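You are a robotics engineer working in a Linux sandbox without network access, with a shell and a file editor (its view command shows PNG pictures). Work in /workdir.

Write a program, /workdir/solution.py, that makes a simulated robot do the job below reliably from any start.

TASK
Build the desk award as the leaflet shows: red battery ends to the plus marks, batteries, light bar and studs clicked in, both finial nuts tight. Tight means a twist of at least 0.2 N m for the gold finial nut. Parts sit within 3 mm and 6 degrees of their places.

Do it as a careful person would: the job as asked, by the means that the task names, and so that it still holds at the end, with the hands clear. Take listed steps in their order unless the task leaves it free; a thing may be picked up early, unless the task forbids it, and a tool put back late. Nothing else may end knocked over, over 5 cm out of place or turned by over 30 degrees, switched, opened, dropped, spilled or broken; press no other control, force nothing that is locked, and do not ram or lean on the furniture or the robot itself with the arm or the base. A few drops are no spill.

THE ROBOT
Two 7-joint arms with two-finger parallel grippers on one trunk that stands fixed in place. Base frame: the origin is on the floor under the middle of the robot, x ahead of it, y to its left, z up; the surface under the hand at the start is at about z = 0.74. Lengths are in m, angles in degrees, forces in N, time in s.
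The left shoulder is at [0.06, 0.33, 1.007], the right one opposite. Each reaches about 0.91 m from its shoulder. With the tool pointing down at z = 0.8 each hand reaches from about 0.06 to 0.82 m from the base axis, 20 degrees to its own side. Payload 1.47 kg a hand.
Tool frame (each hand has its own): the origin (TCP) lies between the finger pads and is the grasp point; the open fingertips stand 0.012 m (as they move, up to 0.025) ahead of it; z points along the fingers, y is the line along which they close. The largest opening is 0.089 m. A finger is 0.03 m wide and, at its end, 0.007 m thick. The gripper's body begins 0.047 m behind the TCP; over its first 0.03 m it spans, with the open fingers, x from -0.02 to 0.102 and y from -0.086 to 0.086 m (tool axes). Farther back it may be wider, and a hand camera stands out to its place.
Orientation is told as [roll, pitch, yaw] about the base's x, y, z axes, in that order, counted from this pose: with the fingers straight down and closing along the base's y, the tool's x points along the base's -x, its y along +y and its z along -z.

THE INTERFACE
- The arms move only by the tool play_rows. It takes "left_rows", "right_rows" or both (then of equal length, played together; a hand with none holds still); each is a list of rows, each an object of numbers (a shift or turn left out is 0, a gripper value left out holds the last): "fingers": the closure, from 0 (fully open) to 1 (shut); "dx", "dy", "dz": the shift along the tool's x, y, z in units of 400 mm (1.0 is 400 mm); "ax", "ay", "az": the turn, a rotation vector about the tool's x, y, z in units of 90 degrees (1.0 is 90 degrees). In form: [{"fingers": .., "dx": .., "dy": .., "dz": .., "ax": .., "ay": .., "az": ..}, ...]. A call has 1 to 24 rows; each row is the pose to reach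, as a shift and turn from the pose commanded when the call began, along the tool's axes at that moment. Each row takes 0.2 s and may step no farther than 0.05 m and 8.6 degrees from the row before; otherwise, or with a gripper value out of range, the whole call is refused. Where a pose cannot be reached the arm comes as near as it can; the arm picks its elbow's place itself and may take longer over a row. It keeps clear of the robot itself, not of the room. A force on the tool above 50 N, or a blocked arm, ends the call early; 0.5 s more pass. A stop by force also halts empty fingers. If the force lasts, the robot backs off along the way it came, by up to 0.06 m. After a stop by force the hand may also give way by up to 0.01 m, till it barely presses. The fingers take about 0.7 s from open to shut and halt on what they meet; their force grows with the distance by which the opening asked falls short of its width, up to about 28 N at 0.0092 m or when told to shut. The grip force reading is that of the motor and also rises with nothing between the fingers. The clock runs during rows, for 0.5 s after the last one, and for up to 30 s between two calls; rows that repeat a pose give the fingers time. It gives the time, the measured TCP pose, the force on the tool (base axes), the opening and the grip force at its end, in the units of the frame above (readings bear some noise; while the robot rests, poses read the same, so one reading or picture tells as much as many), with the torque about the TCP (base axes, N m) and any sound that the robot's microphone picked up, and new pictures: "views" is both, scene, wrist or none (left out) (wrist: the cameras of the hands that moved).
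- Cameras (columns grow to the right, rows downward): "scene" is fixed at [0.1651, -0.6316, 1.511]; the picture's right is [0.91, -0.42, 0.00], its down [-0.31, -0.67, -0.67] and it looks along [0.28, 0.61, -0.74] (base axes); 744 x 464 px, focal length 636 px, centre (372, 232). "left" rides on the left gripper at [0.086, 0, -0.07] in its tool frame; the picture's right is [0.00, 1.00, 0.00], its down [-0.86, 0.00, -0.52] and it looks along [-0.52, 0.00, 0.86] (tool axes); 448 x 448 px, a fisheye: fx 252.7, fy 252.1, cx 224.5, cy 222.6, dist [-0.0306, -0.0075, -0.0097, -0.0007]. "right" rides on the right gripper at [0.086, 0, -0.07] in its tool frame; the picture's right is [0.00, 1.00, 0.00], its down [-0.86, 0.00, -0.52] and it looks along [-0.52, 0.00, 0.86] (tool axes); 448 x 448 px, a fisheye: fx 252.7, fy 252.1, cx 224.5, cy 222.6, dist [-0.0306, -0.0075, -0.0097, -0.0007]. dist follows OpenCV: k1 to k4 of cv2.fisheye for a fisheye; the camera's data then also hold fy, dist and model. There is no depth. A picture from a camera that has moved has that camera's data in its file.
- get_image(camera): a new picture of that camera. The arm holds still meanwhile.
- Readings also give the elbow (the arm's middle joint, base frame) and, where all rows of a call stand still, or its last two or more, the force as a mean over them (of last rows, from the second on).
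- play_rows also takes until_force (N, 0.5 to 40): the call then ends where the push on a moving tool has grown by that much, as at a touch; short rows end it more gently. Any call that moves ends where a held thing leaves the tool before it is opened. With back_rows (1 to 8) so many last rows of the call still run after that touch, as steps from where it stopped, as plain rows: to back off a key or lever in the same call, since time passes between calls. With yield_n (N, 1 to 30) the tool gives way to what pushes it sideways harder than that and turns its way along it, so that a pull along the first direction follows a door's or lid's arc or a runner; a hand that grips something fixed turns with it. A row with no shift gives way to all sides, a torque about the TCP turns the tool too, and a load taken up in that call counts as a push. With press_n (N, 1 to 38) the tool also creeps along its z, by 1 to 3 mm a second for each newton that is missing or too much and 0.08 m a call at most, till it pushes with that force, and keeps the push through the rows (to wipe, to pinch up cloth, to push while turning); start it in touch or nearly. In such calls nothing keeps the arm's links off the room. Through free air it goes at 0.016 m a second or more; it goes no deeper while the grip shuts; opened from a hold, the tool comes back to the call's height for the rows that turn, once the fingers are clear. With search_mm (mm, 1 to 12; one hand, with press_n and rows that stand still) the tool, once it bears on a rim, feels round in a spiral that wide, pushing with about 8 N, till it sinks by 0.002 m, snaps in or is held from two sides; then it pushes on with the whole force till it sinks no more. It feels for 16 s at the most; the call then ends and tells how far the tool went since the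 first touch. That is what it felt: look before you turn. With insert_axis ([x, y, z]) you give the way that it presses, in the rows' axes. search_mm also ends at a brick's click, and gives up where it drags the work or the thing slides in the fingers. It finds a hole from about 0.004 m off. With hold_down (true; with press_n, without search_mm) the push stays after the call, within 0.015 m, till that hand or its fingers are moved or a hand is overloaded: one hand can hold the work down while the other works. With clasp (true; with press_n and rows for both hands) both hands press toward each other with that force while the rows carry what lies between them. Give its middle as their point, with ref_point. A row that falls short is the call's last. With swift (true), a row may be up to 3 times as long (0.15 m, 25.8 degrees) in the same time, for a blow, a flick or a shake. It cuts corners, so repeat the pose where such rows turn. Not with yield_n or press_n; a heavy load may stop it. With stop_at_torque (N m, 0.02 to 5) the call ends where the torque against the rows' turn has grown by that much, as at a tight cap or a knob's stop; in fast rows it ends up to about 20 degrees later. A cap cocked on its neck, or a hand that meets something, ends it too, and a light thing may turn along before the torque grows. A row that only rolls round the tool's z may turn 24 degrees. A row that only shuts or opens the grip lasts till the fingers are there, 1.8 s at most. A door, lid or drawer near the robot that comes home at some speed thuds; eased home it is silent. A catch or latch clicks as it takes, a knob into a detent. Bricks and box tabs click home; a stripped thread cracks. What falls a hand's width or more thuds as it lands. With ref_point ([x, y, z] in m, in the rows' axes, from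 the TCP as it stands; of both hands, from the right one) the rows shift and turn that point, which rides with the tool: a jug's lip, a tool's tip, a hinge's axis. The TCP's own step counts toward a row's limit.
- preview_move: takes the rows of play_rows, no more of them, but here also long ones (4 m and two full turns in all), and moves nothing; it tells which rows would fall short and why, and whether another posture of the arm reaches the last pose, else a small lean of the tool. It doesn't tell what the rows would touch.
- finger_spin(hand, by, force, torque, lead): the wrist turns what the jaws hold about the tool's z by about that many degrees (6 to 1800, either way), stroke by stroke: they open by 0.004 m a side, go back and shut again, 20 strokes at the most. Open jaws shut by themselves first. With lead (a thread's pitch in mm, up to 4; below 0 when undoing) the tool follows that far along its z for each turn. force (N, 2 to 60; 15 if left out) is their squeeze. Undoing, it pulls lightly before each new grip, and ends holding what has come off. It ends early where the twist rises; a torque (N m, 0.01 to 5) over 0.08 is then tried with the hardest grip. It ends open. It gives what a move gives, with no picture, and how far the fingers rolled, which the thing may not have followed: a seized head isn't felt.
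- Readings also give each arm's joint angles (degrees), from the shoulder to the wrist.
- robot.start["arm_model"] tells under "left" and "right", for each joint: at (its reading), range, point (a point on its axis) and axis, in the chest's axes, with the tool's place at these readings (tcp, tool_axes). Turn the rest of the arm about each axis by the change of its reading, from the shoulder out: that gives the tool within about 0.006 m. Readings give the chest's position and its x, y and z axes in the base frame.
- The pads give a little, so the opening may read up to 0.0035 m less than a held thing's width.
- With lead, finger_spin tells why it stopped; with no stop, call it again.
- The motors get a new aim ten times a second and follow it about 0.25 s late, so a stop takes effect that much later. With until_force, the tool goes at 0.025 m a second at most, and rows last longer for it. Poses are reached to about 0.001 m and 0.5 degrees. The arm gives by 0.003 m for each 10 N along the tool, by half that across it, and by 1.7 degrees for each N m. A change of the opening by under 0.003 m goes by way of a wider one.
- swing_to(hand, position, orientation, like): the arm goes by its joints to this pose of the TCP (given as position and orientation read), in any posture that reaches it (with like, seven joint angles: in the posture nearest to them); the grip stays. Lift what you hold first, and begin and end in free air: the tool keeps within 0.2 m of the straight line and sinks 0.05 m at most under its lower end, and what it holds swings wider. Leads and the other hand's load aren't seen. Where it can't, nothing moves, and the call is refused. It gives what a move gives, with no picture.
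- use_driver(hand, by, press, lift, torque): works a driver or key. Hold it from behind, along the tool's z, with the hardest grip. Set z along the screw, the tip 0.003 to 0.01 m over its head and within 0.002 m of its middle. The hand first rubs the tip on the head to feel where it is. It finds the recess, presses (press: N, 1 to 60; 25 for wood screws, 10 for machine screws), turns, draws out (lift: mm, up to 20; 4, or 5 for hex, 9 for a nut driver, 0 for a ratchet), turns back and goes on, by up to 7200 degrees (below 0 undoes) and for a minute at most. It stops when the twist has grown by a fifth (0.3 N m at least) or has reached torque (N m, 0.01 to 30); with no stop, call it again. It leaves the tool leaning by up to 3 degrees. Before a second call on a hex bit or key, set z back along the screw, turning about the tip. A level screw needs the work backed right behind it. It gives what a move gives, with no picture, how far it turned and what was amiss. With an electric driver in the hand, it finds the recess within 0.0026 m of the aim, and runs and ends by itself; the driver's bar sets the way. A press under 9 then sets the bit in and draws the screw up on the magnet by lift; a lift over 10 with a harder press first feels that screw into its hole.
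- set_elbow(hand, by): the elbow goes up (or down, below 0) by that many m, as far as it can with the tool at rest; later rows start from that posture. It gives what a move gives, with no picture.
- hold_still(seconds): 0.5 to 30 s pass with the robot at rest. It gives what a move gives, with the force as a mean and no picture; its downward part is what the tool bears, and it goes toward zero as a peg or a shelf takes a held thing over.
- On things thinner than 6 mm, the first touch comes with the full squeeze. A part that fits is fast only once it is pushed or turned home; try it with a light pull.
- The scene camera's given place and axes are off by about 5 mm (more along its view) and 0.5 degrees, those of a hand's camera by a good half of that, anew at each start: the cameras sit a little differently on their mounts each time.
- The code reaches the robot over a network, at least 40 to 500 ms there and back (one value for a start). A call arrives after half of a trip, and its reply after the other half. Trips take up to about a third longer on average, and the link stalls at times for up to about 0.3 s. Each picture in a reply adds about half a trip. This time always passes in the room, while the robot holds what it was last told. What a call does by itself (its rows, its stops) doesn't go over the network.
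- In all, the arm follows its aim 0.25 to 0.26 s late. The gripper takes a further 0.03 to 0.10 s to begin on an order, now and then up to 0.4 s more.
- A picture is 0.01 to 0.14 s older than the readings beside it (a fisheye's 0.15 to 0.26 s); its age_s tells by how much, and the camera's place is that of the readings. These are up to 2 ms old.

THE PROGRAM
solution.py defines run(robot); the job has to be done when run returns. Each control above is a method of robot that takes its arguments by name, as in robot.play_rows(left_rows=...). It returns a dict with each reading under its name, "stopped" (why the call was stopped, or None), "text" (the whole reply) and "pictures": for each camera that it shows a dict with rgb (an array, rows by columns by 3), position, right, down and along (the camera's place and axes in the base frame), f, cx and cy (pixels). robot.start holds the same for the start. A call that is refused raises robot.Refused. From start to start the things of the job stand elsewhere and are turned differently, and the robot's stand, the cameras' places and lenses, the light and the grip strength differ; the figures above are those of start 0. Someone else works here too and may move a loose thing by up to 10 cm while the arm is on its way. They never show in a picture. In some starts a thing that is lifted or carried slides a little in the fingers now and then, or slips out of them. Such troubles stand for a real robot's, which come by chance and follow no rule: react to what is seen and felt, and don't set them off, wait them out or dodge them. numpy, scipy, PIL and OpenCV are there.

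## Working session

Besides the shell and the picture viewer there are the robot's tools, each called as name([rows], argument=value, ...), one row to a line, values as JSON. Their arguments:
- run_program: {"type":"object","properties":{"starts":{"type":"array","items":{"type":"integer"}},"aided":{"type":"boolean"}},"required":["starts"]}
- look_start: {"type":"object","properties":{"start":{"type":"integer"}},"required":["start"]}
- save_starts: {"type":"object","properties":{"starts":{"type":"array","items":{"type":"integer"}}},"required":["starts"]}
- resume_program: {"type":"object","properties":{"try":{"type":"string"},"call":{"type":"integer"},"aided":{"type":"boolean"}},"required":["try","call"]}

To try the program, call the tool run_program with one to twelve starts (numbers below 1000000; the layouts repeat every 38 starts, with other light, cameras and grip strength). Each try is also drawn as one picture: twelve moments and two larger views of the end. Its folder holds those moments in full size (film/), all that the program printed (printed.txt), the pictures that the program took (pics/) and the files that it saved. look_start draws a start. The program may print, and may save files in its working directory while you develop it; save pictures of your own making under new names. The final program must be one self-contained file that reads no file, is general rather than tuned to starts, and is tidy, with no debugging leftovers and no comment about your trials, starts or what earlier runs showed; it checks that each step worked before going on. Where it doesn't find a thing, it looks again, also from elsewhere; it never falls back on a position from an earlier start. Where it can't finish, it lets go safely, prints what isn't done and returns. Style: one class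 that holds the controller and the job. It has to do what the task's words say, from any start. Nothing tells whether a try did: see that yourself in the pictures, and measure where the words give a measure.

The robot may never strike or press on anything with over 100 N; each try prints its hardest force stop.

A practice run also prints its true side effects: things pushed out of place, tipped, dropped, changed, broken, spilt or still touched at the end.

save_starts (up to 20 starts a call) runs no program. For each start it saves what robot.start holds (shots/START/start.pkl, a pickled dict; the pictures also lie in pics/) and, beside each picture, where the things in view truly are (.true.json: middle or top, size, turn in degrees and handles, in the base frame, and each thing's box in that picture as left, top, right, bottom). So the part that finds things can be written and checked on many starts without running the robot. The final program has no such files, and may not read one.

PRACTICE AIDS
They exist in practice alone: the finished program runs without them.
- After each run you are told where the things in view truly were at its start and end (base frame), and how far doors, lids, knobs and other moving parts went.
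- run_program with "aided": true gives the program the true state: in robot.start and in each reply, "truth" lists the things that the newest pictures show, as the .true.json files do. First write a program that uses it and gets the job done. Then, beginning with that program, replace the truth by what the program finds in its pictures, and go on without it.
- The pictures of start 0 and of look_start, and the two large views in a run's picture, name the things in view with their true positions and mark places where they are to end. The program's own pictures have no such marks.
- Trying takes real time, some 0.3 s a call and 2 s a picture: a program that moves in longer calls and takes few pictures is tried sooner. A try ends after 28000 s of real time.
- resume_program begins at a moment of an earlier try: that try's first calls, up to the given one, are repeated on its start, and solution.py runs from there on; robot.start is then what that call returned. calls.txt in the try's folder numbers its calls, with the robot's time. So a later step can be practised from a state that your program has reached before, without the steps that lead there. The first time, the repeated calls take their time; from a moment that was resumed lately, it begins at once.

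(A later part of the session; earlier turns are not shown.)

```bash
cd /workdir && ls -la src dev tmp | head -120 && wc -l src/*.py && cat src/a_geom.py
```

```text
dev:
total 88
drwxr-xr-x  2 agent agent 4096 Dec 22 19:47 .
drwxr-xr-x 10 agent agent 4096 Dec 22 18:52 ..
-rw-r--r--  1 agent agent 2016 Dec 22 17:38 cam.py
-rw-r--r--  1 agent agent 1333 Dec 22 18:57 devbase.py
-rw-r--r--  1 agent agent 1434 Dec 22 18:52 epi_data.py
-rw-r--r--  1 agent agent 1764 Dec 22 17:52 fit0.py
-rw-r--r--  1 agent agent 3575 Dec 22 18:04 fitbase.py
-rw-r--r--  1 agent agent 3209 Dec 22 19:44 ld.py
-rwxr-xr-x  1 agent agent  328 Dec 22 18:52 mk.sh
-rw-r--r--  1 agent agent 4451 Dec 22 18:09 mo.py
-rwxr-xr-x  1 agent agent  276 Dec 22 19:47 par.sh
-rw-r--r--  1 agent agent  830 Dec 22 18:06 pv.py
-rw-r--r--  1 agent agent  980 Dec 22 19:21 t_cal.py
-rw-r--r--  1 agent agent 2889 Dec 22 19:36 t_col.py
-rw-r--r--  1 agent agent 3490 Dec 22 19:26 t_dim.py
-rw-r--r--  1 agent agent 1644 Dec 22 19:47 t_find.py
-rw-r--r--  1 agent agent  360 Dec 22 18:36 t_geom.py
-rw-r--r--  1 agent agent 1512 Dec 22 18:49 t_plan.py
-rw-r--r--  1 agent agent 2309 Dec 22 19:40 t_train.py
-rw-r--r--  1 agent agent  529 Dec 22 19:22 truth.py
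-rw-r--r--  1 agent agent  525 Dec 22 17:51 vz.py

src:
total 80
drwxr-xr-x  2 agent agent  4096 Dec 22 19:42 .
drwxr-xr-x 10 agent agent  4096 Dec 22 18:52 ..
-rw-r--r--  1 agent agent 17079 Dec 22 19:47 a_geom.py
-rw-r--r--  1 agent agent  9468 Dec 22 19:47 a_pict.py
-rw-r--r--  1 agent agent  6424 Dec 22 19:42 b_motion.py
-rw-r--r--  1 agent agent 12850 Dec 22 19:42 c_plan.py
-rw-r--r--  1 agent agent  3441 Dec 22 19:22 d_look.py
-rw-r--r--  1 agent agent  3555 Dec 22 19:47 e_see.py
-rw-r--r--  1 agent agent  6964 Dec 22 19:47 f_find.py

tmp:
total 23808
drwxr-xr-x  2 agent agent     4096 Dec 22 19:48 .
drwxr-xr-x 10 agent agent     4096 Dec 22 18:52 ..
-rw-r--r--  1 agent agent  3522116 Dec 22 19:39 F.npy
-rw-r--r--  1 agent agent  1028778 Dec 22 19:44 a.png
-rw-r--r--  1 agent agent   101443 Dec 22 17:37 allt.pkl
-rw-r--r--  1 agent agent   281775 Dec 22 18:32 b.png
-rw-r--r--  1 agent agent     1046 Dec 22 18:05 basefit.pkl
-rw-r--r--  1 agent agent    12597 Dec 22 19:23 cal.pkl
-rw-r--r--  1 agent agent 12914084 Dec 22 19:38 col.npy
-rw-r--r--  1 agent agent     2813 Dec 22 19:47 found38.pkl
-rw-r--r--  1 agent agent     2988 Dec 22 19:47 found39.pkl
-rw-r--r--  1 agent agent     2988 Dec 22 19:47 found40.pkl
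-rw-r--r--  1 agent agent     2988 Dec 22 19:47 found41.pkl
-rw-r--r--  1 agent agent     2988 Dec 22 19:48 found42.pkl
-rw-r--r--  1 agent agent     2988 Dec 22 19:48 found43.pkl
-rw-r--r--  1 agent agent     2988 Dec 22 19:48 found44.pkl
-rw-r--r--  1 agent agent     2988 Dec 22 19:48 found45.pkl
-rw-r--r--  1 agent agent     2988 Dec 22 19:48 found46.pkl
-rw-r--r--  1 agent agent     2988 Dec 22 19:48 found47.pkl
-rw-r--r--  1 agent agent     2988 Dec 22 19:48 found48.pkl
-rw-r--r--  1 agent agent     2988 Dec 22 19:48 found49.pkl
-rw-r--r--  1 agent agent     2988 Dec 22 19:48 found50.pkl
-rw-r--r--  1 agent agent     2988 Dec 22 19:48 found51.pkl
-rw-r--r--  1 agent agent     1450 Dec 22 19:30 lb.pkl
-rw-r--r--  1 agent agent  3292629 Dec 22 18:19 m0.png
-rw-r--r--  1 agent agent  3110325 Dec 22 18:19 m1.png
-rw-r--r--  1 agent agent     7750 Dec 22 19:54 mem.log
-rw-r--r--  1 agent agent      783 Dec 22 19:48 o1.txt
-rw-r--r--  1 agent agent      877 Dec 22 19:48 o2.txt
-rw-r--r--  1 agent agent     3487 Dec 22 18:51 p0.txt
-rw-r--r--  1 agent agent     3444 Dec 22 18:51 p1.txt
-rw-r--r--  1 agent agent      741 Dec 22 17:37 tr.py
  361 src/a_geom.py
  175 src/a_pict.py
  126 src/b_motion.py
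  219 src/c_plan.py
   58 src/d_look.py
   58 src/e_see.py
  105 src/f_find.py
 1102 total
"""Builds the desk award with both arms, guided by the two hand cameras.

Lengths are in mm and angles in degrees; a pose is a 4 x 4 matrix in the robot's base frame.
"""

import functools
import math
from types import SimpleNamespace

import cv2
import numpy as np
from scipy.spatial import ConvexHull
from scipy.spatial.transform import Rotation

X, Y, Z = np.eye(3)


# ---------------------------------------------------------------- poses

def frame(position=(0, 0, 0), turn=(0, 0, 0)):
    pose = np.eye(4)
    pose[:3, :3] = cv2.Rodrigues(np.radians(np.array(turn, float)))[0]
    pose[:3, 3] = position
    return pose


def turn_of(pose):
    return Rotation.from_matrix(pose[:3, :3]).as_rotvec(degrees=True)


def inverse(pose):
    back = np.eye(4)
    back[:3, :3] = pose[:3, :3].T
    back[:3, 3] = -pose[:3, 3] @ pose[:3, :3]
    return back


def carry(pose, points):
    """The points, given in the frame of one pose or of a stack of poses, in the outer frame."""
    points = np.asarray(points, float)
    shift = pose[..., None, :3, 3] if points.ndim > 1 else pose[..., :3, 3]
    return points @ np.swapaxes(pose[..., :3, :3], -1, -2) + shift


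def moved(pose, shift):
    pose = pose.copy()
    pose[..., :3, 3] += shift
    return pose


def length(vectors):
    return np.sqrt(np.sum(np.square(vectors), axis=-1))


def unit(vectors):
    return vectors / (length(vectors)[..., None] + 1e-12)


def wrap(angle):
    return (angle + 180) % 360 - 180


def bearing(vector):
    return np.degrees(np.arctan2(vector[..., 1], vector[..., 0]))


def slant(vectors):
    """The angle between unit vectors and straight up."""
    return np.degrees(np.arccos(np.clip(vectors[..., 2], -1, 1)))


def turn_between(start, end):
    """The shortest turn that takes one unit vector to another."""
    return unit(np.cross(start, end) + 1e-9 * X) * np.degrees(np.arccos(np.clip(start @ end, -1, 1)))


def tool_pose(position, heading, lean=(0, 0, 0)):
    """A tool that points down with its camera toward the heading, and is then leaned."""
    return frame(position, lean) @ frame(turn=heading * Z) @ frame(turn=180 * X)


def heading_and_lean(tool):
    lean = turn_between(Z, -tool[:3, 2])
    return float(bearing(frame(turn=-lean)[:3, :3] @ tool[:3, 0])), lean


# ---------------------------------------------------------------- shapes

GREEN, RED, BLUE, GOLD, MAPLE, WALNUT, WHITE, DARK, STEEL = range(9)


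def convex(corners, colour=-1):
    corners = np.array(corners, float)
    hull = ConvexHull(corners)
    normals = hull.equations[:, :3]
    edges = [(*corners[np.delete(hull.simplices[i], k)], normals[i], normals[j])
             for i, beside in enumerate(hull.neighbors) for k, j in enumerate(beside)
             if j > i and normals[i] @ normals[j] < 0.9999]
    rim = np.vstack([corners] + [np.linspace(a, b, int(length(b - a) / 20) + 2)[1:-1] for a, b, *_ in edges])
    return SimpleNamespace(colour=colour, planes=np.unique(hull.equations.round(5), axis=0), edges=edges,
                           corners=corners, rim=rim, triangles=corners[hull.simplices], normals=normals)


def prism(outline, span, colour=-1, axis=2):
    return convex([np.insert(np.array(point, float), axis, end) for point in outline for end in span], colour)


def box(xs, ys, zs, colour=-1):
    return prism([(x, y) for x in xs for y in ys], zs, colour)


def circle(radius, centre=(0, 0), sides=24):
    angles = np.radians(np.arange(sides) * 360 / sides)
    return np.stack([np.cos(angles), np.sin(angles)], 1) * radius + centre


def star(outer, inner, centre, span, colour, axis):
    tips, notches = circle(outer, sides=10)[:, ::-1], circle(inner, sides=10)[:, ::-1]
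    return [prism(np.array([tips[k], notches[k - 1], notches[k + 1], -0.3 * notches[k]]) + centre, span, colour, axis)
            for k in range(0, 10, 2)]


def around(centre, size):
    return centre - size / 2, centre + size / 2


def material(solid, points):
    """The colour of the stuff at each point, or -1 for air."""
    found = np.full(points.shape[:-1], -1)
    for block in solid.blocks + solid.hollows:
        found[(points @ block.planes[:, :3].T + block.planes[:, 3]).max(-1) < 0] = block.colour
    return found


def shape(blocks, hollows=(), step=3.0):
    """A union of convex blocks less convex hollows, with points sampled on its faces and its edges."""
    solid = SimpleNamespace(blocks=list(blocks), hollows=list(hollows))
    faces, edges = [], []
    for block in solid.blocks + solid.hollows:
        sign = 1 if block.colour >= 0 else -1
        for (a, b, c), normal in zip(block.triangles, block.normals):
            count = math.ceil(length(np.cross(b - a, c - a)) / step ** 2)
            u, v = (np.outer([0.754878, 0.569840], np.arange(count) + len(faces)) + 0.5) % 1
            u, v = np.where(u + v > 1, [1 - u, 1 - v], [u, v])
            faces += [[a + i * (b - a) + j * (c - a), sign * normal] for i, j in zip(u, v)]
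        for a, b, one, other in block.edges:
            count = max(1, round(length(b - a) / step))
            edges += [[a + (b - a) * (k + 0.5) / count, unit(b - a), sign * one, sign * other] for k in range(count)]
    skin, normals = np.array(faces).transpose(1, 0, 2)
    colours = material(solid, skin - 0.05 * normals)
    bare = (colours >= 0) & (material(solid, skin + 0.05 * normals) < 0)
    solid.skin, solid.normals, solid.colours = skin[bare], normals[bare], colours[bare]
    solid.outer = np.flatnonzero(material(SimpleNamespace(blocks=solid.blocks, hollows=[]), solid.skin + 0.05 * solid.normals) < 0)
    solid.area = len(solid.outer) * step ** 2 / 2

    points, tangents, one, other = np.array(edges).transpose(1, 0, 2)
    ring = circle(1, sides=24)[1::2]
    ring = ring[:, :1] * one[:, None] + ring[:, 1:] * np.cross(tangents, one)[:, None]
    stuff = material(solid, points[:, None] + 0.3 * ring)
    air = (stuff < 0).sum(1)
    rounded = np.sum(one * other, 1) > 0.8
    two_coloured = stuff.max(1) != np.where(stuff < 0, 99, stuff).min(1)
    real = (air > 0) & (air < 12) & ((air != 6) | two_coloured | rounded)
    real[np.setdiff1d(np.arange(len(points)), np.unique(points.round(1), axis=0, return_index=True)[1])] = False
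    solid.edge, solid.tangent, solid.rounded = points[real], tangents[real], rounded[real]
    solid.sides = np.stack([one, other], 1)[real]
    solid.outward = unit(np.sum(ring * (stuff < 0)[..., None], 1))[real]
    solid.cloud = np.vstack([solid.skin[::2], solid.edge])
    corners = np.vstack([block.corners for block in solid.blocks])
    solid.corners = corners[ConvexHull(corners).vertices]
    solid.bounds = np.stack([corners.min(0), corners.max(0)])
    return solid


# ---------------------------------------------------------------- the kit

def half_turns(*axes):
    return [frame()] + [frame(turn=180 * axis) for axis in axes]


def steps_about(axis, count):
    return [frame(turn=axis * 360 * k / count) for k in range(count)]


def pinch(axis, width, spots, bites, fitting=True):
    """Grips across an axis of a part: the pads cover one of the spots, their tips a bite past it."""
    return SimpleNamespace(axis=np.array(axis, float), width=width, spots=spots, bites=bites, fitting=fitting)


def kit():
    """The parts, each about its middle with x along its length, z up and its front toward -y."""
    along = lambda z, *xs: [(x, 0, z) for x in xs]
    level = lambda angle: (math.cos(math.radians(angle)), math.sin(math.radians(angle)), 0)
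    part = lambda solid, alike, pinches, **more: SimpleNamespace(
        **{'solid': solid, 'alike': alike, 'pinches': pinches, 'tilts': 31, 'centred': False, 'rolls': (0,), 'clicks': 0,
           'guises': [frame()], **more})
    return {
        'battery': part(
            shape([prism(circle(7), (-25, 13), GREEN, 0), prism(circle(7), (13, 24.2), RED, 0)], step=2.5),
            steps_about(X, 60), [pinch(Y, 14, along(0, 0), (4, 2.5)), pinch(Y, 14, along(0, -14, 14), (4, 2), False),
                                 pinch(X, 50, along(0, 0), (4, 1.5), False)],
            tilts=9, centred=True, clicks=12),
        'cover': part(
            shape([box((-108, 108), (-28, 28), (-6.5, 5.5), MAPLE)]
                  + [box((-99, 99), around(y, 4), (-11.5, -6), MAPLE) for y in (-21, 21)]
                  + [prism(circle(2, (x, 0), 12), (5, 11.5), STEEL) for x in (-50, 0, 50)], step=6),
            half_turns(Z), [pinch(Y, 56, along(0, 0, -25, 25), (4, 2)), pinch(Y, 56, along(0, -55, 55), (4,), False)],
            guises=half_turns(X)),
        'stud': part(
            shape([prism(circle(11.8), (-5.5, 4.9), BLUE)] + star(10.3, 5, (0, 0), (4, 6), GOLD, 2),
                  [prism(circle(2.5, sides=12), (-5.5, 2))], step=2),
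            steps_about(Z, 5), [pinch(level(angle), 24, along(0, 0), (3.8, 2, -0.7)) for angle in range(0, 36, 9)],
            clicks=10, guises=steps_about(Z, 20)[:4]),
        'light bar': part(
            shape([box((-54, 54), (-7.5, 7.5), (-8, 8), WHITE)]
                  + [box(around(x, 4.5), around(0, 4.5), (7, 8), GOLD) for x in range(-42, 43, 14)], step=4),
            half_turns(Z), [pinch(Y, 15, along(4, 18, 15, 21), (2.5,)), pinch(Y, 15, along(0, 0, -38, 38), (4,), False),
                            pinch(Z, 16, along(0, -38, 38), (4,), False)],
            tilts=1, centred=True, rolls=(-6, 6), clicks=22),
        'pillar': part(
            shape([box((-13, 13), (-13, 13), (-60, 60), MAPLE)],
                  [box((7, 13), (-3.6, 3.6), (-60, 60)), prism(circle(3.7, sides=12), (-60, 60))], step=4),
            half_turns(X), [pinch(axis, 26, [(0, 0, 40)], (14, 22, 8)) for axis in (Y, X)]
            + [pinch(axis, 26, [(0, 0, -40), (0, 0, 0)], (8,), False) for axis in (Y, X)],
            guises=steps_about(Z, 4)),
        'blue panel': part(
            shape([box((-67.5, 67.5), (-2, 4), (-35, 35), BLUE),
                   prism([(-38, -19), (-38, 19), (-6, 0)], (-4, -1), GOLD, 1)]
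                  + [box(around(x, 10), (-4, -1), (-20, 20), GOLD) for x in (10, 29)], step=5),
            [frame()], [pinch(Y, 8, along(25, 0), (12, 6)), pinch(Z, 70, along(0, -45, 45), (3,), False)],
            guises=half_turns(X, Y, Z)),
        'rail': part(
            shape([box((-60.4, 60.4), (-8, 8), (-6.5, 6.5), WALNUT), box((-67.5, 67.5), (-3, 3), (-6.5, 6.5), WALNUT)], step=4),
            half_turns(Z, X, Y), [pinch(Y, 16, along(0, 0, -20, 20), (4, 1)), pinch(Y, 16, along(0, -44, 44), (4,), False),
                                  pinch(Z, 13, along(0, -44, 44), (5,), False)],
            guises=steps_about(X, 4)[:2]),
        'name panel': part(
            shape([box((-67.5, 67.5), (-3, 3), (-10.5, 10.5), GOLD)], step=4),
            half_turns(Z), [pinch(Y, 6, along(4, 0, -20, 20), (9, 3)), pinch(Y, 6, along(0, -48, 48), (7,), False),
                        pinch(Z, 21, along(0, -48, 48), (2,), False)]),
        'beam': part(
            shape([box((-98, 98), (-15, 15), (-7, 7), WALNUT)],
                  [box((-10.6, 10.6), (-5.7, 5.7), (-3, 7))] + [prism(circle(3.7, (x, 0), 12), (-7, 7)) for x in (-75, 75)], step=4),
            half_turns(Z), [pinch(Y, 30, along(0, 0, -20, 20), (4.5, 2)), pinch(Y, 30, along(0, -60, 60), (4.5,), False),
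                            pinch(Z, 14, along(0, -60, 60), (8,), False)],
            guises=half_turns(X)),
        'crest': part(
            shape(star(27, 12.5, (0, 4.5), (-5, 5), GOLD, 1)
                  + [box((-9.5, 9.5), (-5, 5), (-31.5, -19), GOLD), box((-5, 5), (-5, 5), (-20, 0), GOLD)], step=2.5),
            half_turns(Z), [pinch(Y, 10, along(8, 0), (8, 2)), pinch(X, 18, along(-28, 0), (3.5,), False)]),
        'nut': part(
            shape([convex([(*point, z) for radius, z in ((13.5, -14), (13.5, 2), (2, 14.2))
                           for point in circle(radius, sides=12)], GOLD)],
                  [prism(circle(3.5, sides=12), (-14, -2))], step=2),
            steps_about(Z, 36), [pinch(Y, 26.5, along(-6, 0), (5, 1.5))], tilts=1, centred=True),
    }


def award_base():
    """The base and its two rods, about the middle of its top face."""
    return shape(
        [box((-60, 60), (-115, 115), (-30, 0), WALNUT), box(around(-8.6, 12.6), (-85, 85), (-18, -16.5), WHITE)]
        + [prism(circle(2.75, (31, y), 12), (-6, 137), STEEL) for y in (-75, 75)],
        [box(around(-26, 48), (-100, 100), (-16.5, 0)), box(around(31, 16.5), (-55, 55), (-6, 0))]
        + [box(around(31, 28), around(y, 28), (-5, 0)) for y in (-75, 75)], step=6)


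def tray():
    """What is fixed to the mat round the base: pegs, stands and corner stops."""
    blocks = [box(around(x + side, 5), around(y, 8), (-30, -25), MAPLE)
              for x in (-68, -119, -169) for side in (-10.5, 10.5) for y in (-176, -214)]
    blocks += [box(around(x + side, 8), around(y, span), (-30, -19.5), MAPLE)
               for x, y, span, apart in ((5, 250, 100, 7.5), (74, 250, 100, 8.5), (25, -330, 30, 9.5))
               for side in (-apart, apart)]
    blocks += [box((x * sx, 71 * sx), (y * sy, 126 * sy), (-30, -20), MAPLE)
               for sx in (-1, 1) for sy in (-1, 1) for x, y in ((61, 96), (41, 116))]
    return shape(blocks, step=5)


def leaflet():
    """The leaflet on its stand, behind the base."""
    return shape([prism([(124, -30), (276, 232), (322, -30)], (-345, 79), WHITE, 1)], step=60)


# The leaflet's steps: the part, its place from the middle of the base's top face, its turn about the upright.
STEPS = (
    [('battery', (-26, y, -9.5), -90) for y in (0, 57, -57)]
    + [('cover', (-26, 0, 6.5), -90)]
    + [('stud', (-26, y, 17.5), -90) for y in (0, 50, -50)]
    + [('light bar', (31, 0, 2), -90), ('pillar', (31, 75, 55), -90), ('pillar', (31, -75, 55), 90),
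       ('blue panel', (31, 0, 44.5), -90), ('rail', (31, 0, 86.5), -90), ('name panel', (31, 0, 103.5), -90),
       ('beam', (31, 0, 122), -90), ('crest', (31, 0, 150.5), -90)]
    + [('nut', (31, y, 143), -90) for y in (75, -75)])

BASE_TOP, MAT_TOP, TABLE_TOP = 779.0, 749.0, 740.0
MAT = ((-210, 320), (-368, 368))
LEAFLET = SimpleNamespace(foot=127, ys=(-343, 77), run=149, rise=257)
MAP_CORNER, MAP_SIZE = np.array([100, -680]), (800, 1340)
MARGINS = np.array([1, 3, 6, 14])

# ---------------------------------------------------------------- the robot

HANDS = ('left', 'right')
SIDE = {'left': 1, 'right': -1}
SHOULDER = {hand: np.array([60.0, 330 * SIDE[hand], 1007]) for hand in HANDS}
WIDEST = 88.8
CAMERA = np.array([86.0, 0, -70])


def tip_reach(opening):
    """How far the fingertips stand ahead of the TCP."""
    return math.sqrt(55 ** 2 - (opening / 2 - 9.0) ** 2) - 30.0


def hand_boxes(opening, shut=None):
    """Boxes (low and high corner, for y >= 0) round a hand whose fingers may close from opening to shut."""
    shut = opening if shut is None else shut
    inner, outer, tip, back = shut / 2, opening / 2, tip_reach(shut), tip_reach(opening)
    swing = math.asin((outer - 9.0) / 55) + math.radians(25)
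    return np.array([
        [(-15, inner, back - 9), (15, outer + 7, tip)],
        [(-15, inner, back - 36), (15, outer + 14, tip - 9)],
        [(-18, inner, back - 52), (18, outer + 24, tip - 32)],
        [(-18, inner, back - 70), (18, outer + 34, tip - 50)],
        [(-20, 20, -100), (20, 44 + 48 * math.sin(swing), -82 + 48 * math.cos(swing))],
        [(-24, -1, -80), (24, 42, -47)],
        [(-37, -1, -150), (37, 54, -70)],
        [(-56, -1, -123), (-30, 30, -82)],
        [(72, -1, -102), (112, 13, -64)],
        [(36, -1, -130), (80, 4, -85)],
        [(-55, -1, -330), (55, 55, -150)]], float)


@functools.lru_cache(64)
def hand_points(opening, shut, coarse=False):
    """Points on the faces of the hand's boxes; coarse: only on the fingertips and the outer corners."""
    points = []
    steps = (5, 99, 99, 99, 99, 99, 99, 99, 99, 99, 999) if coarse else (3, 5, 6, 6, 6, 6, 7, 6, 5, 4, 14)
    for (low, high), step in zip(hand_boxes(opening, shut), steps):
        axes = [np.linspace(a, b, math.ceil((b - a) / step) + 1) for a, b in zip(low, high)]
        grid = np.stack(np.meshgrid(*axes), -1).reshape(-1, 3)
        outer = (grid[:, 2] == high[2]) if coarse else (grid == high).any(1) | (grid == low)[:, :2].any(1)
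        points.append(grid[outer & (grid[:, 1] >= -1)])
    points = np.vstack(points)
    return np.vstack([points, points * (1, -1, 1)])


def gap(boxes, pose, points):
    """How near the points come to the boxes of a hand at this pose."""
    x, y, z = carry(inverse(pose), points).T
    apart = [np.maximum(boxes[:, 0, k, None] - values, values - boxes[:, 1, k, None])
             for k, values in enumerate((x, np.abs(y), z))]
    return float(np.maximum(np.maximum(apart[0], apart[1]), apart[2]).min())


def leeway(relief, points):
    """The least height of the points over each layer of a height map."""
    x = np.clip((points[..., 0] - MAP_CORNER[0] + 0.5).astype(int), 0, MAP_SIZE[0] - 1)
    y = np.clip((points[..., 1] - MAP_CORNER[1] + 0.5).astype(int), 0, MAP_SIZE[1] - 1)
    return (points[..., 2] - 0.1 * relief.reshape(len(relief), -1)[:, x * MAP_SIZE[1] + y]).min(-1)
```

```bash
cd /workdir && cat src/a_pict.py src/b_motion.py
```

```text
# ---------------------------------------------------------------- pictures

def project(view, points):
    """The pixels at which a fisheye picture shows the points."""
    pose = view.pose.astype(points.dtype)
    x, y, z = pose[:3, :3].T @ (points.reshape(-1, 3) - pose[:3, 3]).T
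    off_axis = np.sqrt(x * x + y * y) + 1e-9
    angle = np.minimum(np.arctan2(off_axis, z), 1.3)
    scale = angle * np.polyval(np.array([*view.bend[::-1], 1], points.dtype), angle * angle) / off_axis
    pixels = [float(view.centre[k]) + float(view.focal[k]) * scale * across for k, across in enumerate((x, y))]
    return np.stack(pixels, -1).reshape(*points.shape[:-1], 2)


def sight_lines(view, pixels):
    flat = (pixels - view.centre) / view.focal
    angle = bent = length(flat)
    for _ in range(5):
        angle = bent / np.polyval([*view.bend[::-1], 1], angle * angle)
    return np.column_stack([unit(flat) * np.sin(angle)[:, None], np.cos(angle)]) @ view.pose[:3, :3].T


def in_picture(view, pixels):
    return (length(pixels - view.centre) < 240) & (pixels.min(-1) > 3) & (pixels.max(-1) < len(view.rgb) - 4)


def sample(picture, pixels):
    flat = np.clip(pixels.reshape(-1, 2), 0, len(picture) - 1.001)
    (x, y), (u, v) = flat.astype(int).T, (flat % 1).T[..., None]
    values = (picture[y, x] * (1 - u) + picture[y, x + 1] * u) * (1 - v) + (picture[y + 1, x] * (1 - u) + picture[y + 1, x + 1] * u) * v
    return values.reshape(*pixels.shape[:-1], -1)


def hidden(things, points, eye):
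    """Which of the points lie behind one of the things, seen from the eye."""
    def passage(block):
        near, far = (ends @ block.planes[:, :3].T + block.planes[:, 3] for ends in (starts, end))
        cut = near / (near - far + 1e-9)
        return np.where(near > far, cut, 0).max(1).clip(0), np.where(near < far, cut, 1).min(1).clip(None, 1)

    behind, lines = np.zeros(len(points), bool), unit(points - eye)
    for thing in things:
        middle = carry(thing.pose, thing.solid.bounds.mean(0)) - eye
        close = middle @ middle - np.maximum(lines @ middle, 0) ** 2 < np.sum(np.diff(thing.solid.bounds, axis=0) ** 2) / 4
        close = np.flatnonzero(close & ~behind)
        if len(close):
            starts, end = carry(inverse(thing.pose), points[close]), carry(inverse(thing.pose), eye)
            hollows = [passage(hollow) for hollow in thing.solid.hollows]
            for enter, leave in map(passage, thing.solid.blocks):
                air = sum((np.minimum(leave, until) - np.maximum(enter, since)).clip(0) for since, until in hollows)
                behind[close] |= leave - enter - air > 0.002
    return behind


@functools.lru_cache(128)
def hand_solid(opening):
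    """The parts of a hand that its own camera can see."""
    blocks = [box(*(corners * (1, side, 1)).T, DARK) for corners in hand_boxes(opening)[:7] for side in (1, -1)]
    return SimpleNamespace(blocks=blocks, hollows=[], bounds=np.array([(-40, -95, -150), (40, 95, 25)]))


def own_hand(view):
    return SimpleNamespace(pose=view.tool, solid=hand_solid(round(view.opening)))


def visible_edges(view, thing, others):
    """The numbers of the points on the edges of a thing that a picture should show."""
    solid, eye = thing.solid, view.pose[:3, 3]
    facing = np.einsum('nkj,nj->nk', solid.sides, carry(inverse(thing.pose), eye) - solid.edge) > 0
    points = carry(thing.pose, solid.edge + 0.4 * solid.outward)
    shown = np.flatnonzero((~solid.rounded | (facing[:, 0] != facing[:, 1])) & in_picture(view, project(view, points)))
    return shown[~hidden([own_hand(view), thing, *others], points[shown], eye)]


def edge_matches(view, thing, shown, reach):
    """For each edge point: where it is, how it moves across its edge in the picture, the miss there and its weight."""
    points = carry(thing.pose, thing.solid.edge[shown])
    pixels = project(view, points)
    slopes = np.stack([project(view, points + 0.1 * axis) - pixels for axis in (X, Y, Z)], -1) / 0.1
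    along = unit(np.einsum('nij,nj->ni', slopes, thing.solid.tangent[shown] @ thing.pose[:3, :3].T))
    across = along[:, ::-1] * (-1, 1)
    offsets = np.arange(-reach - 1, reach + 1.1, 0.5)
    strip = pixels[:, None] + offsets[:, None] * across[:, None]
    profile = sum(sample(view.smooth, strip + side * along[:, None]) for side in (-0.8, 0.8)) / 2
    strength, offsets = length(profile[:, 2:] - profile[:, :-2]), offsets[2:-2]
    peaks = strength[:, 1:-1] * (strength[:, 1:-1] >= np.maximum(strength[:, :-2], strength[:, 2:]))
    merit = np.sqrt(peaks) * np.exp(-(offsets / reach) ** 2)
    best, rows = merit.argmax(1), np.arange(len(points))
    before, top, after = (strength[rows, best + k] for k in range(3))
    miss = offsets[best] + 0.5 * np.clip(0.5 * (before - after) / (before - 2 * top + after - 1e-6), -1, 1)
    weight = np.clip((peaks[rows, best] - 3) / 12, 0, 1)
    return points, np.einsum('ni,nij->nj', across, slopes), miss, weight


def robust_step(rows, miss, weight, scale, stiffness, pull):
    """Least squares that heeds outliers little, drawn by a prior of this stiffness toward the pull."""
    step = np.zeros(rows.shape[1])
    for spread in (3, 2, 1.5, 1, 1):
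        trust = weight / (1 + ((miss - rows @ step) / (scale * spread)) ** 2) ** 2 / scale ** 2
        step = np.linalg.solve((rows.T * trust) @ rows + stiffness, (rows.T * trust) @ miss + stiffness @ pull)
    return step


FAR = 9999

# A pixel has a colour where all of its forms in (log red/green, log blue/green, brightness, 1) are positive.
HUES = {GREEN: [(-17.6, -5.9, -0.9, -3.2), (-2.1, -7.3, 0.5, 1.3)],
        RED: [(13.6, 8.4, 0.2, -2.3)],
        BLUE: [(4.1, 22.1, -0.3, -3.8)],
        GOLD: [(7.0, -8.1, 0.9, 0.3), (-17.8, -12.0, -1.1, -1.4)],
        MAPLE: [(-9.7, -26.5, 0.3, -1.9), (9.0, 12.9, -0.2, 3.4), (6.6, -3.0, 1.1, 0.7)],
        WALNUT: [(33.8, 27.1, -1.1, -1.5), (-12.4, -7.3, -0.5, 3.1), (12.4, -6.3, 1.6, 1.9)],
        WHITE: [(11.0, -8.5, 7.9, -0.5), (-15.9, 6.5, 4.3, -3.0)]}


def tints(smooth):
    red, green, blue = np.log(smooth + 12).transpose(2, 0, 1)
    return np.stack([red - green, blue - green, (red + green + blue) / 3 - 5], -1)


def mat_tint(views):
    """The commonest tan in the pictures of one camera, which tells that camera's colour cast."""
    pixels = np.vstack([tints(view.smooth[20:260:4, 40:410:4]).reshape(-1, 3) for view in views])
    pixels, tint = pixels[np.abs(pixels[:, 2] - 0.05) < 0.3, :2], np.array([0.11, -0.15])
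    for radius in (0.1, 0.08, 0.06, 0.05, 0.05):
        tint = np.median(pixels[length(pixels - tint) < radius], axis=0)
    return tint


def covered(view, thing):
    """The pixels (as flat numbers) on which a thing lies or nearly, and roughly how far off it is there."""
    depth = np.full(view.rgb.shape[:2], FAR, np.uint16)
    rims = [carry(thing.pose, block.rim) for block in thing.solid.blocks]
    for distance, k in sorted(((length(rim - view.pose[:3, 3]).mean(), k) for k, rim in enumerate(rims)), reverse=True):
        pixels = project(view, rims[k]).round().astype(np.int32)
        if in_picture(view, pixels).any():
            cv2.fillConvexPoly(depth, cv2.convexHull(pixels), int(distance))
    depth = cv2.erode(depth, np.ones((5, 5), np.uint8)).ravel()
    return np.flatnonzero(depth < FAR).astype(np.int32), depth[depth < FAR]


def colour_odds(view, cast):
    """For each colour and pixel, from -100 (it is something else) to 100; 0 in glare and where nothing is seen."""
    tint = tints(view.smooth) - np.float32([*cast, 0])
    odds = np.zeros((STEEL + 1, *tint.shape[:2]), np.int8)
    seen = np.ascontiguousarray(in_picture(view, np.indices(tint.shape[:2]).T))
    seen.ravel()[covered(view, own_hand(view))[0]] = False
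    lowest = np.clip(10 * (tint[..., 2] - 0.55), -1, 0)
    for colour, forms in HUES.items():
        values = functools.reduce(np.minimum, [tint @ np.float32(form[:3]) + form[3] for form in forms])
        odds[colour] = 100 * seen * np.clip(values, lowest, 1)
    return odds.reshape(len(odds), -1)


def backing(solid, poses, clues, count):
    """For each picture and pose: how many pixels speak for the solid there, net, and how many it would fill."""
    some = solid.outer[np.linspace(0, len(solid.outer) - 1, min(count, len(solid.outer))).astype(int)]
    poses, colours = poses.astype(np.float32), solid.colours[some]
    points = carry(poses, solid.skin[some]).astype(np.float32)
    normals = solid.normals[some].astype(np.float32) @ poses[:, :3, :3].transpose(0, 2, 1)
    telling = (colours != WHITE) | (normals[..., 2] > 0.5)
    backed, filled = np.zeros((2, len(clues), len(poses)))
    for k, (view, odds, depth) in enumerate(clues):
        near = np.flatnonzero(length(project(view, poses[:, :3, 3]) - view.centre) < 262)
        toward = view.pose[:3, 3].astype(np.float32) - points[near]
        distance = np.sqrt(np.einsum('pni,pni->pn', toward, toward))
        size = np.einsum('pni,pni->pn', normals[near], toward).clip(0) / (distance * distance * distance)
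        size *= telling[near] * np.float32(solid.area * view.focal[0] ** 2 / len(some))
        pixels = (project(view, points[near]) + 0.5).astype(np.int32).clip(0, len(view.rgb) - 1)
        pixels = pixels[..., 1] * len(view.rgb) + pixels[..., 0]
        votes = odds[colours, pixels]
        votes[(votes < 0) & (distance > depth[pixels])] = 0
        backed[k, near], filled[k, near] = np.sum(votes * size, 1) / 100, size.sum(1)
    return backed, filled

class AwardBuilder:
    """Finds the parts, plans the grips and builds the award; a setback is raised as RuntimeError."""

    def __init__(self, robot):
        self.robot = robot
        self.state = robot.start
        self.kit = kit()
        self.base = SimpleNamespace(name='base', solid=award_base(), pose=None)
        self.tray, self.leaflet = tray(), leaflet()
        self.loose, self.placed = [], []
        self.held = dict.fromkeys(HANDS)
        self.mount = {hand: np.zeros(6) for hand in HANDS}
        self.cast = dict.fromkeys(HANDS)
        self.random = np.random.default_rng(0)
        self.grips = {name: self.list_grips(kind) for name, kind in self.kit.items()}
        self.heard = ''

    # ------------------------------------------------------------ moving

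    def call(self, control, **arguments):
        reply = getattr(self.robot, control)(**arguments)
        if 'left_position' in reply:
            self.state = reply
        self.heard += ' %s' % reply.get('heard', '')
        return reply

    def tool(self, hand):
        pose = frame(1000 * np.array(self.state[hand + '_position']))
        turn = Rotation.from_euler('xyz', self.state[hand + '_orientation'], degrees=True)
        pose[:3, :3] = turn.as_matrix() * (-1, 1, -1)
        return pose

    def opening(self, hand):
        return float(np.clip(1000 * self.state[hand + '_grip_width'], 0, WIDEST))

    def play(self, hand, poses, opening=None, stride=45, **options):
        """Takes the tool through the poses along straight lines and returns the last reply."""
        poses, views = list(poses), options.pop('views', None)
        while poses:
            here = last = self.tool(hand)
            rows = []
            while poses and len(rows) < 24:
                shift, turn = poses[0][:3, 3] - last[:3, 3], turn_of(inverse(last) @ poses[0])
                count = math.ceil(max(length(shift) / stride, length(turn) / 8, 1) - 1e-6)
                last = poses.pop(0) if count == 1 else moved(last @ frame(turn=turn / count), shift / count)
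                step = inverse(here) @ last
                values = [*step[:3, 3] / 400, *turn_of(step) / 90]
                rows.append(dict(zip(('dx', 'dy', 'dz', 'ax', 'ay', 'az'), map(float, values))))
                if opening is not None:
                    rows[-1]['fingers'] = float(np.clip(1 - opening / WIDEST, 0, 1))
            if views and not poses:
                options['views'] = views
            reply = self.call('play_rows', **{hand + '_rows': rows}, **options)
            headway = inverse(here) @ self.tool(hand)
            if reply['stopped'] or poses and length(headway[:3, 3]) + length(turn_of(headway)) < 1:
                break
        return reply

    def go(self, hand, poses, opening=None, **options):
        """Plays a move through free air and makes sure that it has arrived."""
        reply = self.play(hand, poses, opening, **options)
        if reply['stopped']:
            raise RuntimeError(reply['stopped'])
        miss = inverse(self.tool(hand)) @ poses[-1]
        if length(miss[:3, 3]) > 15 or length(turn_of(miss)) > 5:
            raise RuntimeError('the %s arm falls short' % hand)
        return reply

    def settle(self, hand, target, within=0.35):
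        for _ in range(4):
            miss = inverse(self.tool(hand)) @ target
            if np.abs(miss[:3, 3]).max() < within and np.abs(turn_of(miss)).max() < within:
                break
            self.go(hand, [target] * 3, stride=15)

    def twist(self, hand):
        """The heading of the camera, counted from straight away from the shoulder, as the wrist is wound."""
        tool = self.tool(hand)
        joint = SIDE[hand] * self.state[hand + '_joint angles'][6]
        return joint + wrap(heading_and_lean(tool)[0] - bearing(tool[:3, 3] - SHOULDER[hand]) - joint)

    def arc(self, hand, target):
        """Poses from here to the target that go round the shoulder and never wind the wrist past its stop."""
        ends = []
        for pose in (self.tool(hand), target):
            heading, lean = heading_and_lean(pose)
            out = pose[:3, 3] - SHOULDER[hand]
            ends.append(np.array([length(out[:2]), bearing(out), out[2], wrap(heading - bearing(out)), *lean]))
        ends[0][3] = self.twist(hand)
        change = ends[1] - ends[0]
        distance = math.hypot(change[0], math.radians(change[1]) * max(ends[0][0], ends[1][0]))
        count = math.ceil(max(distance / 40, (abs(change[1] + change[3]) + length(change[4:])) / 7.5, 1))
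        return [tool_pose(SHOULDER[hand] + carry(frame(turn=around_z * Z), (radius, 0, z)), around_z + twist, lean)
                for radius, around_z, z, twist, *lean in np.linspace(*ends, count + 1)]

    def outline(self, hand, opening=None):
        """Points on the hand and on what it holds, in the tool's frame."""
        now, load = round(self.opening(hand)), self.held[hand]
        then = now if opening is None else round(opening)
        points = hand_points(max(now, then), min(now, then))
        return np.vstack([points, carry(load.grip, load.solid.cloud)]) if load else points

    def travel(self, hand, target, opening=None, **options):
        """Goes to the target over whatever stands in the way, rising and sinking upright at the ends."""
        relief, points, way = self.relief()[-1:], self.outline(hand, opening), self.arc(hand, target)
        needed = np.array([pose[2, 3] - min(0, leeway(relief, carry(pose, points))[0]) for pose in way])
        apart = np.abs(np.subtract.outer(range(len(way)), range(len(way))))
        heights = (needed - 22 * np.maximum(apart - (len(way) > 3), 0)).max(1)
        over = [moved(pose, (height - pose[2, 3]) * Z) for pose, height in zip(way, heights)]
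        if heights[0] > way[0][2, 3] + 1:
            over.insert(0, over[0])
        if heights[-1] > target[2, 3] + 1:
            drop = heights[-1] - target[2, 3]
            over += [moved(target, rest * Z) for rest in np.linspace(drop, 0, math.ceil(drop / 25) + 1)]
        return self.go(hand, over[1:] + [target] * 3, opening, **options)

    def park(self, hand):
        rest = tool_pose((310, 500 * SIDE[hand], 1030), 0)
        if length(self.tool(hand)[:3, 3] - rest[:3, 3]) > 40:
            self.travel(hand, rest)

    def use(self, hand):
        """Gets the other arm out of this one's way."""
        self.park(HANDS[hand == 'left'])
```

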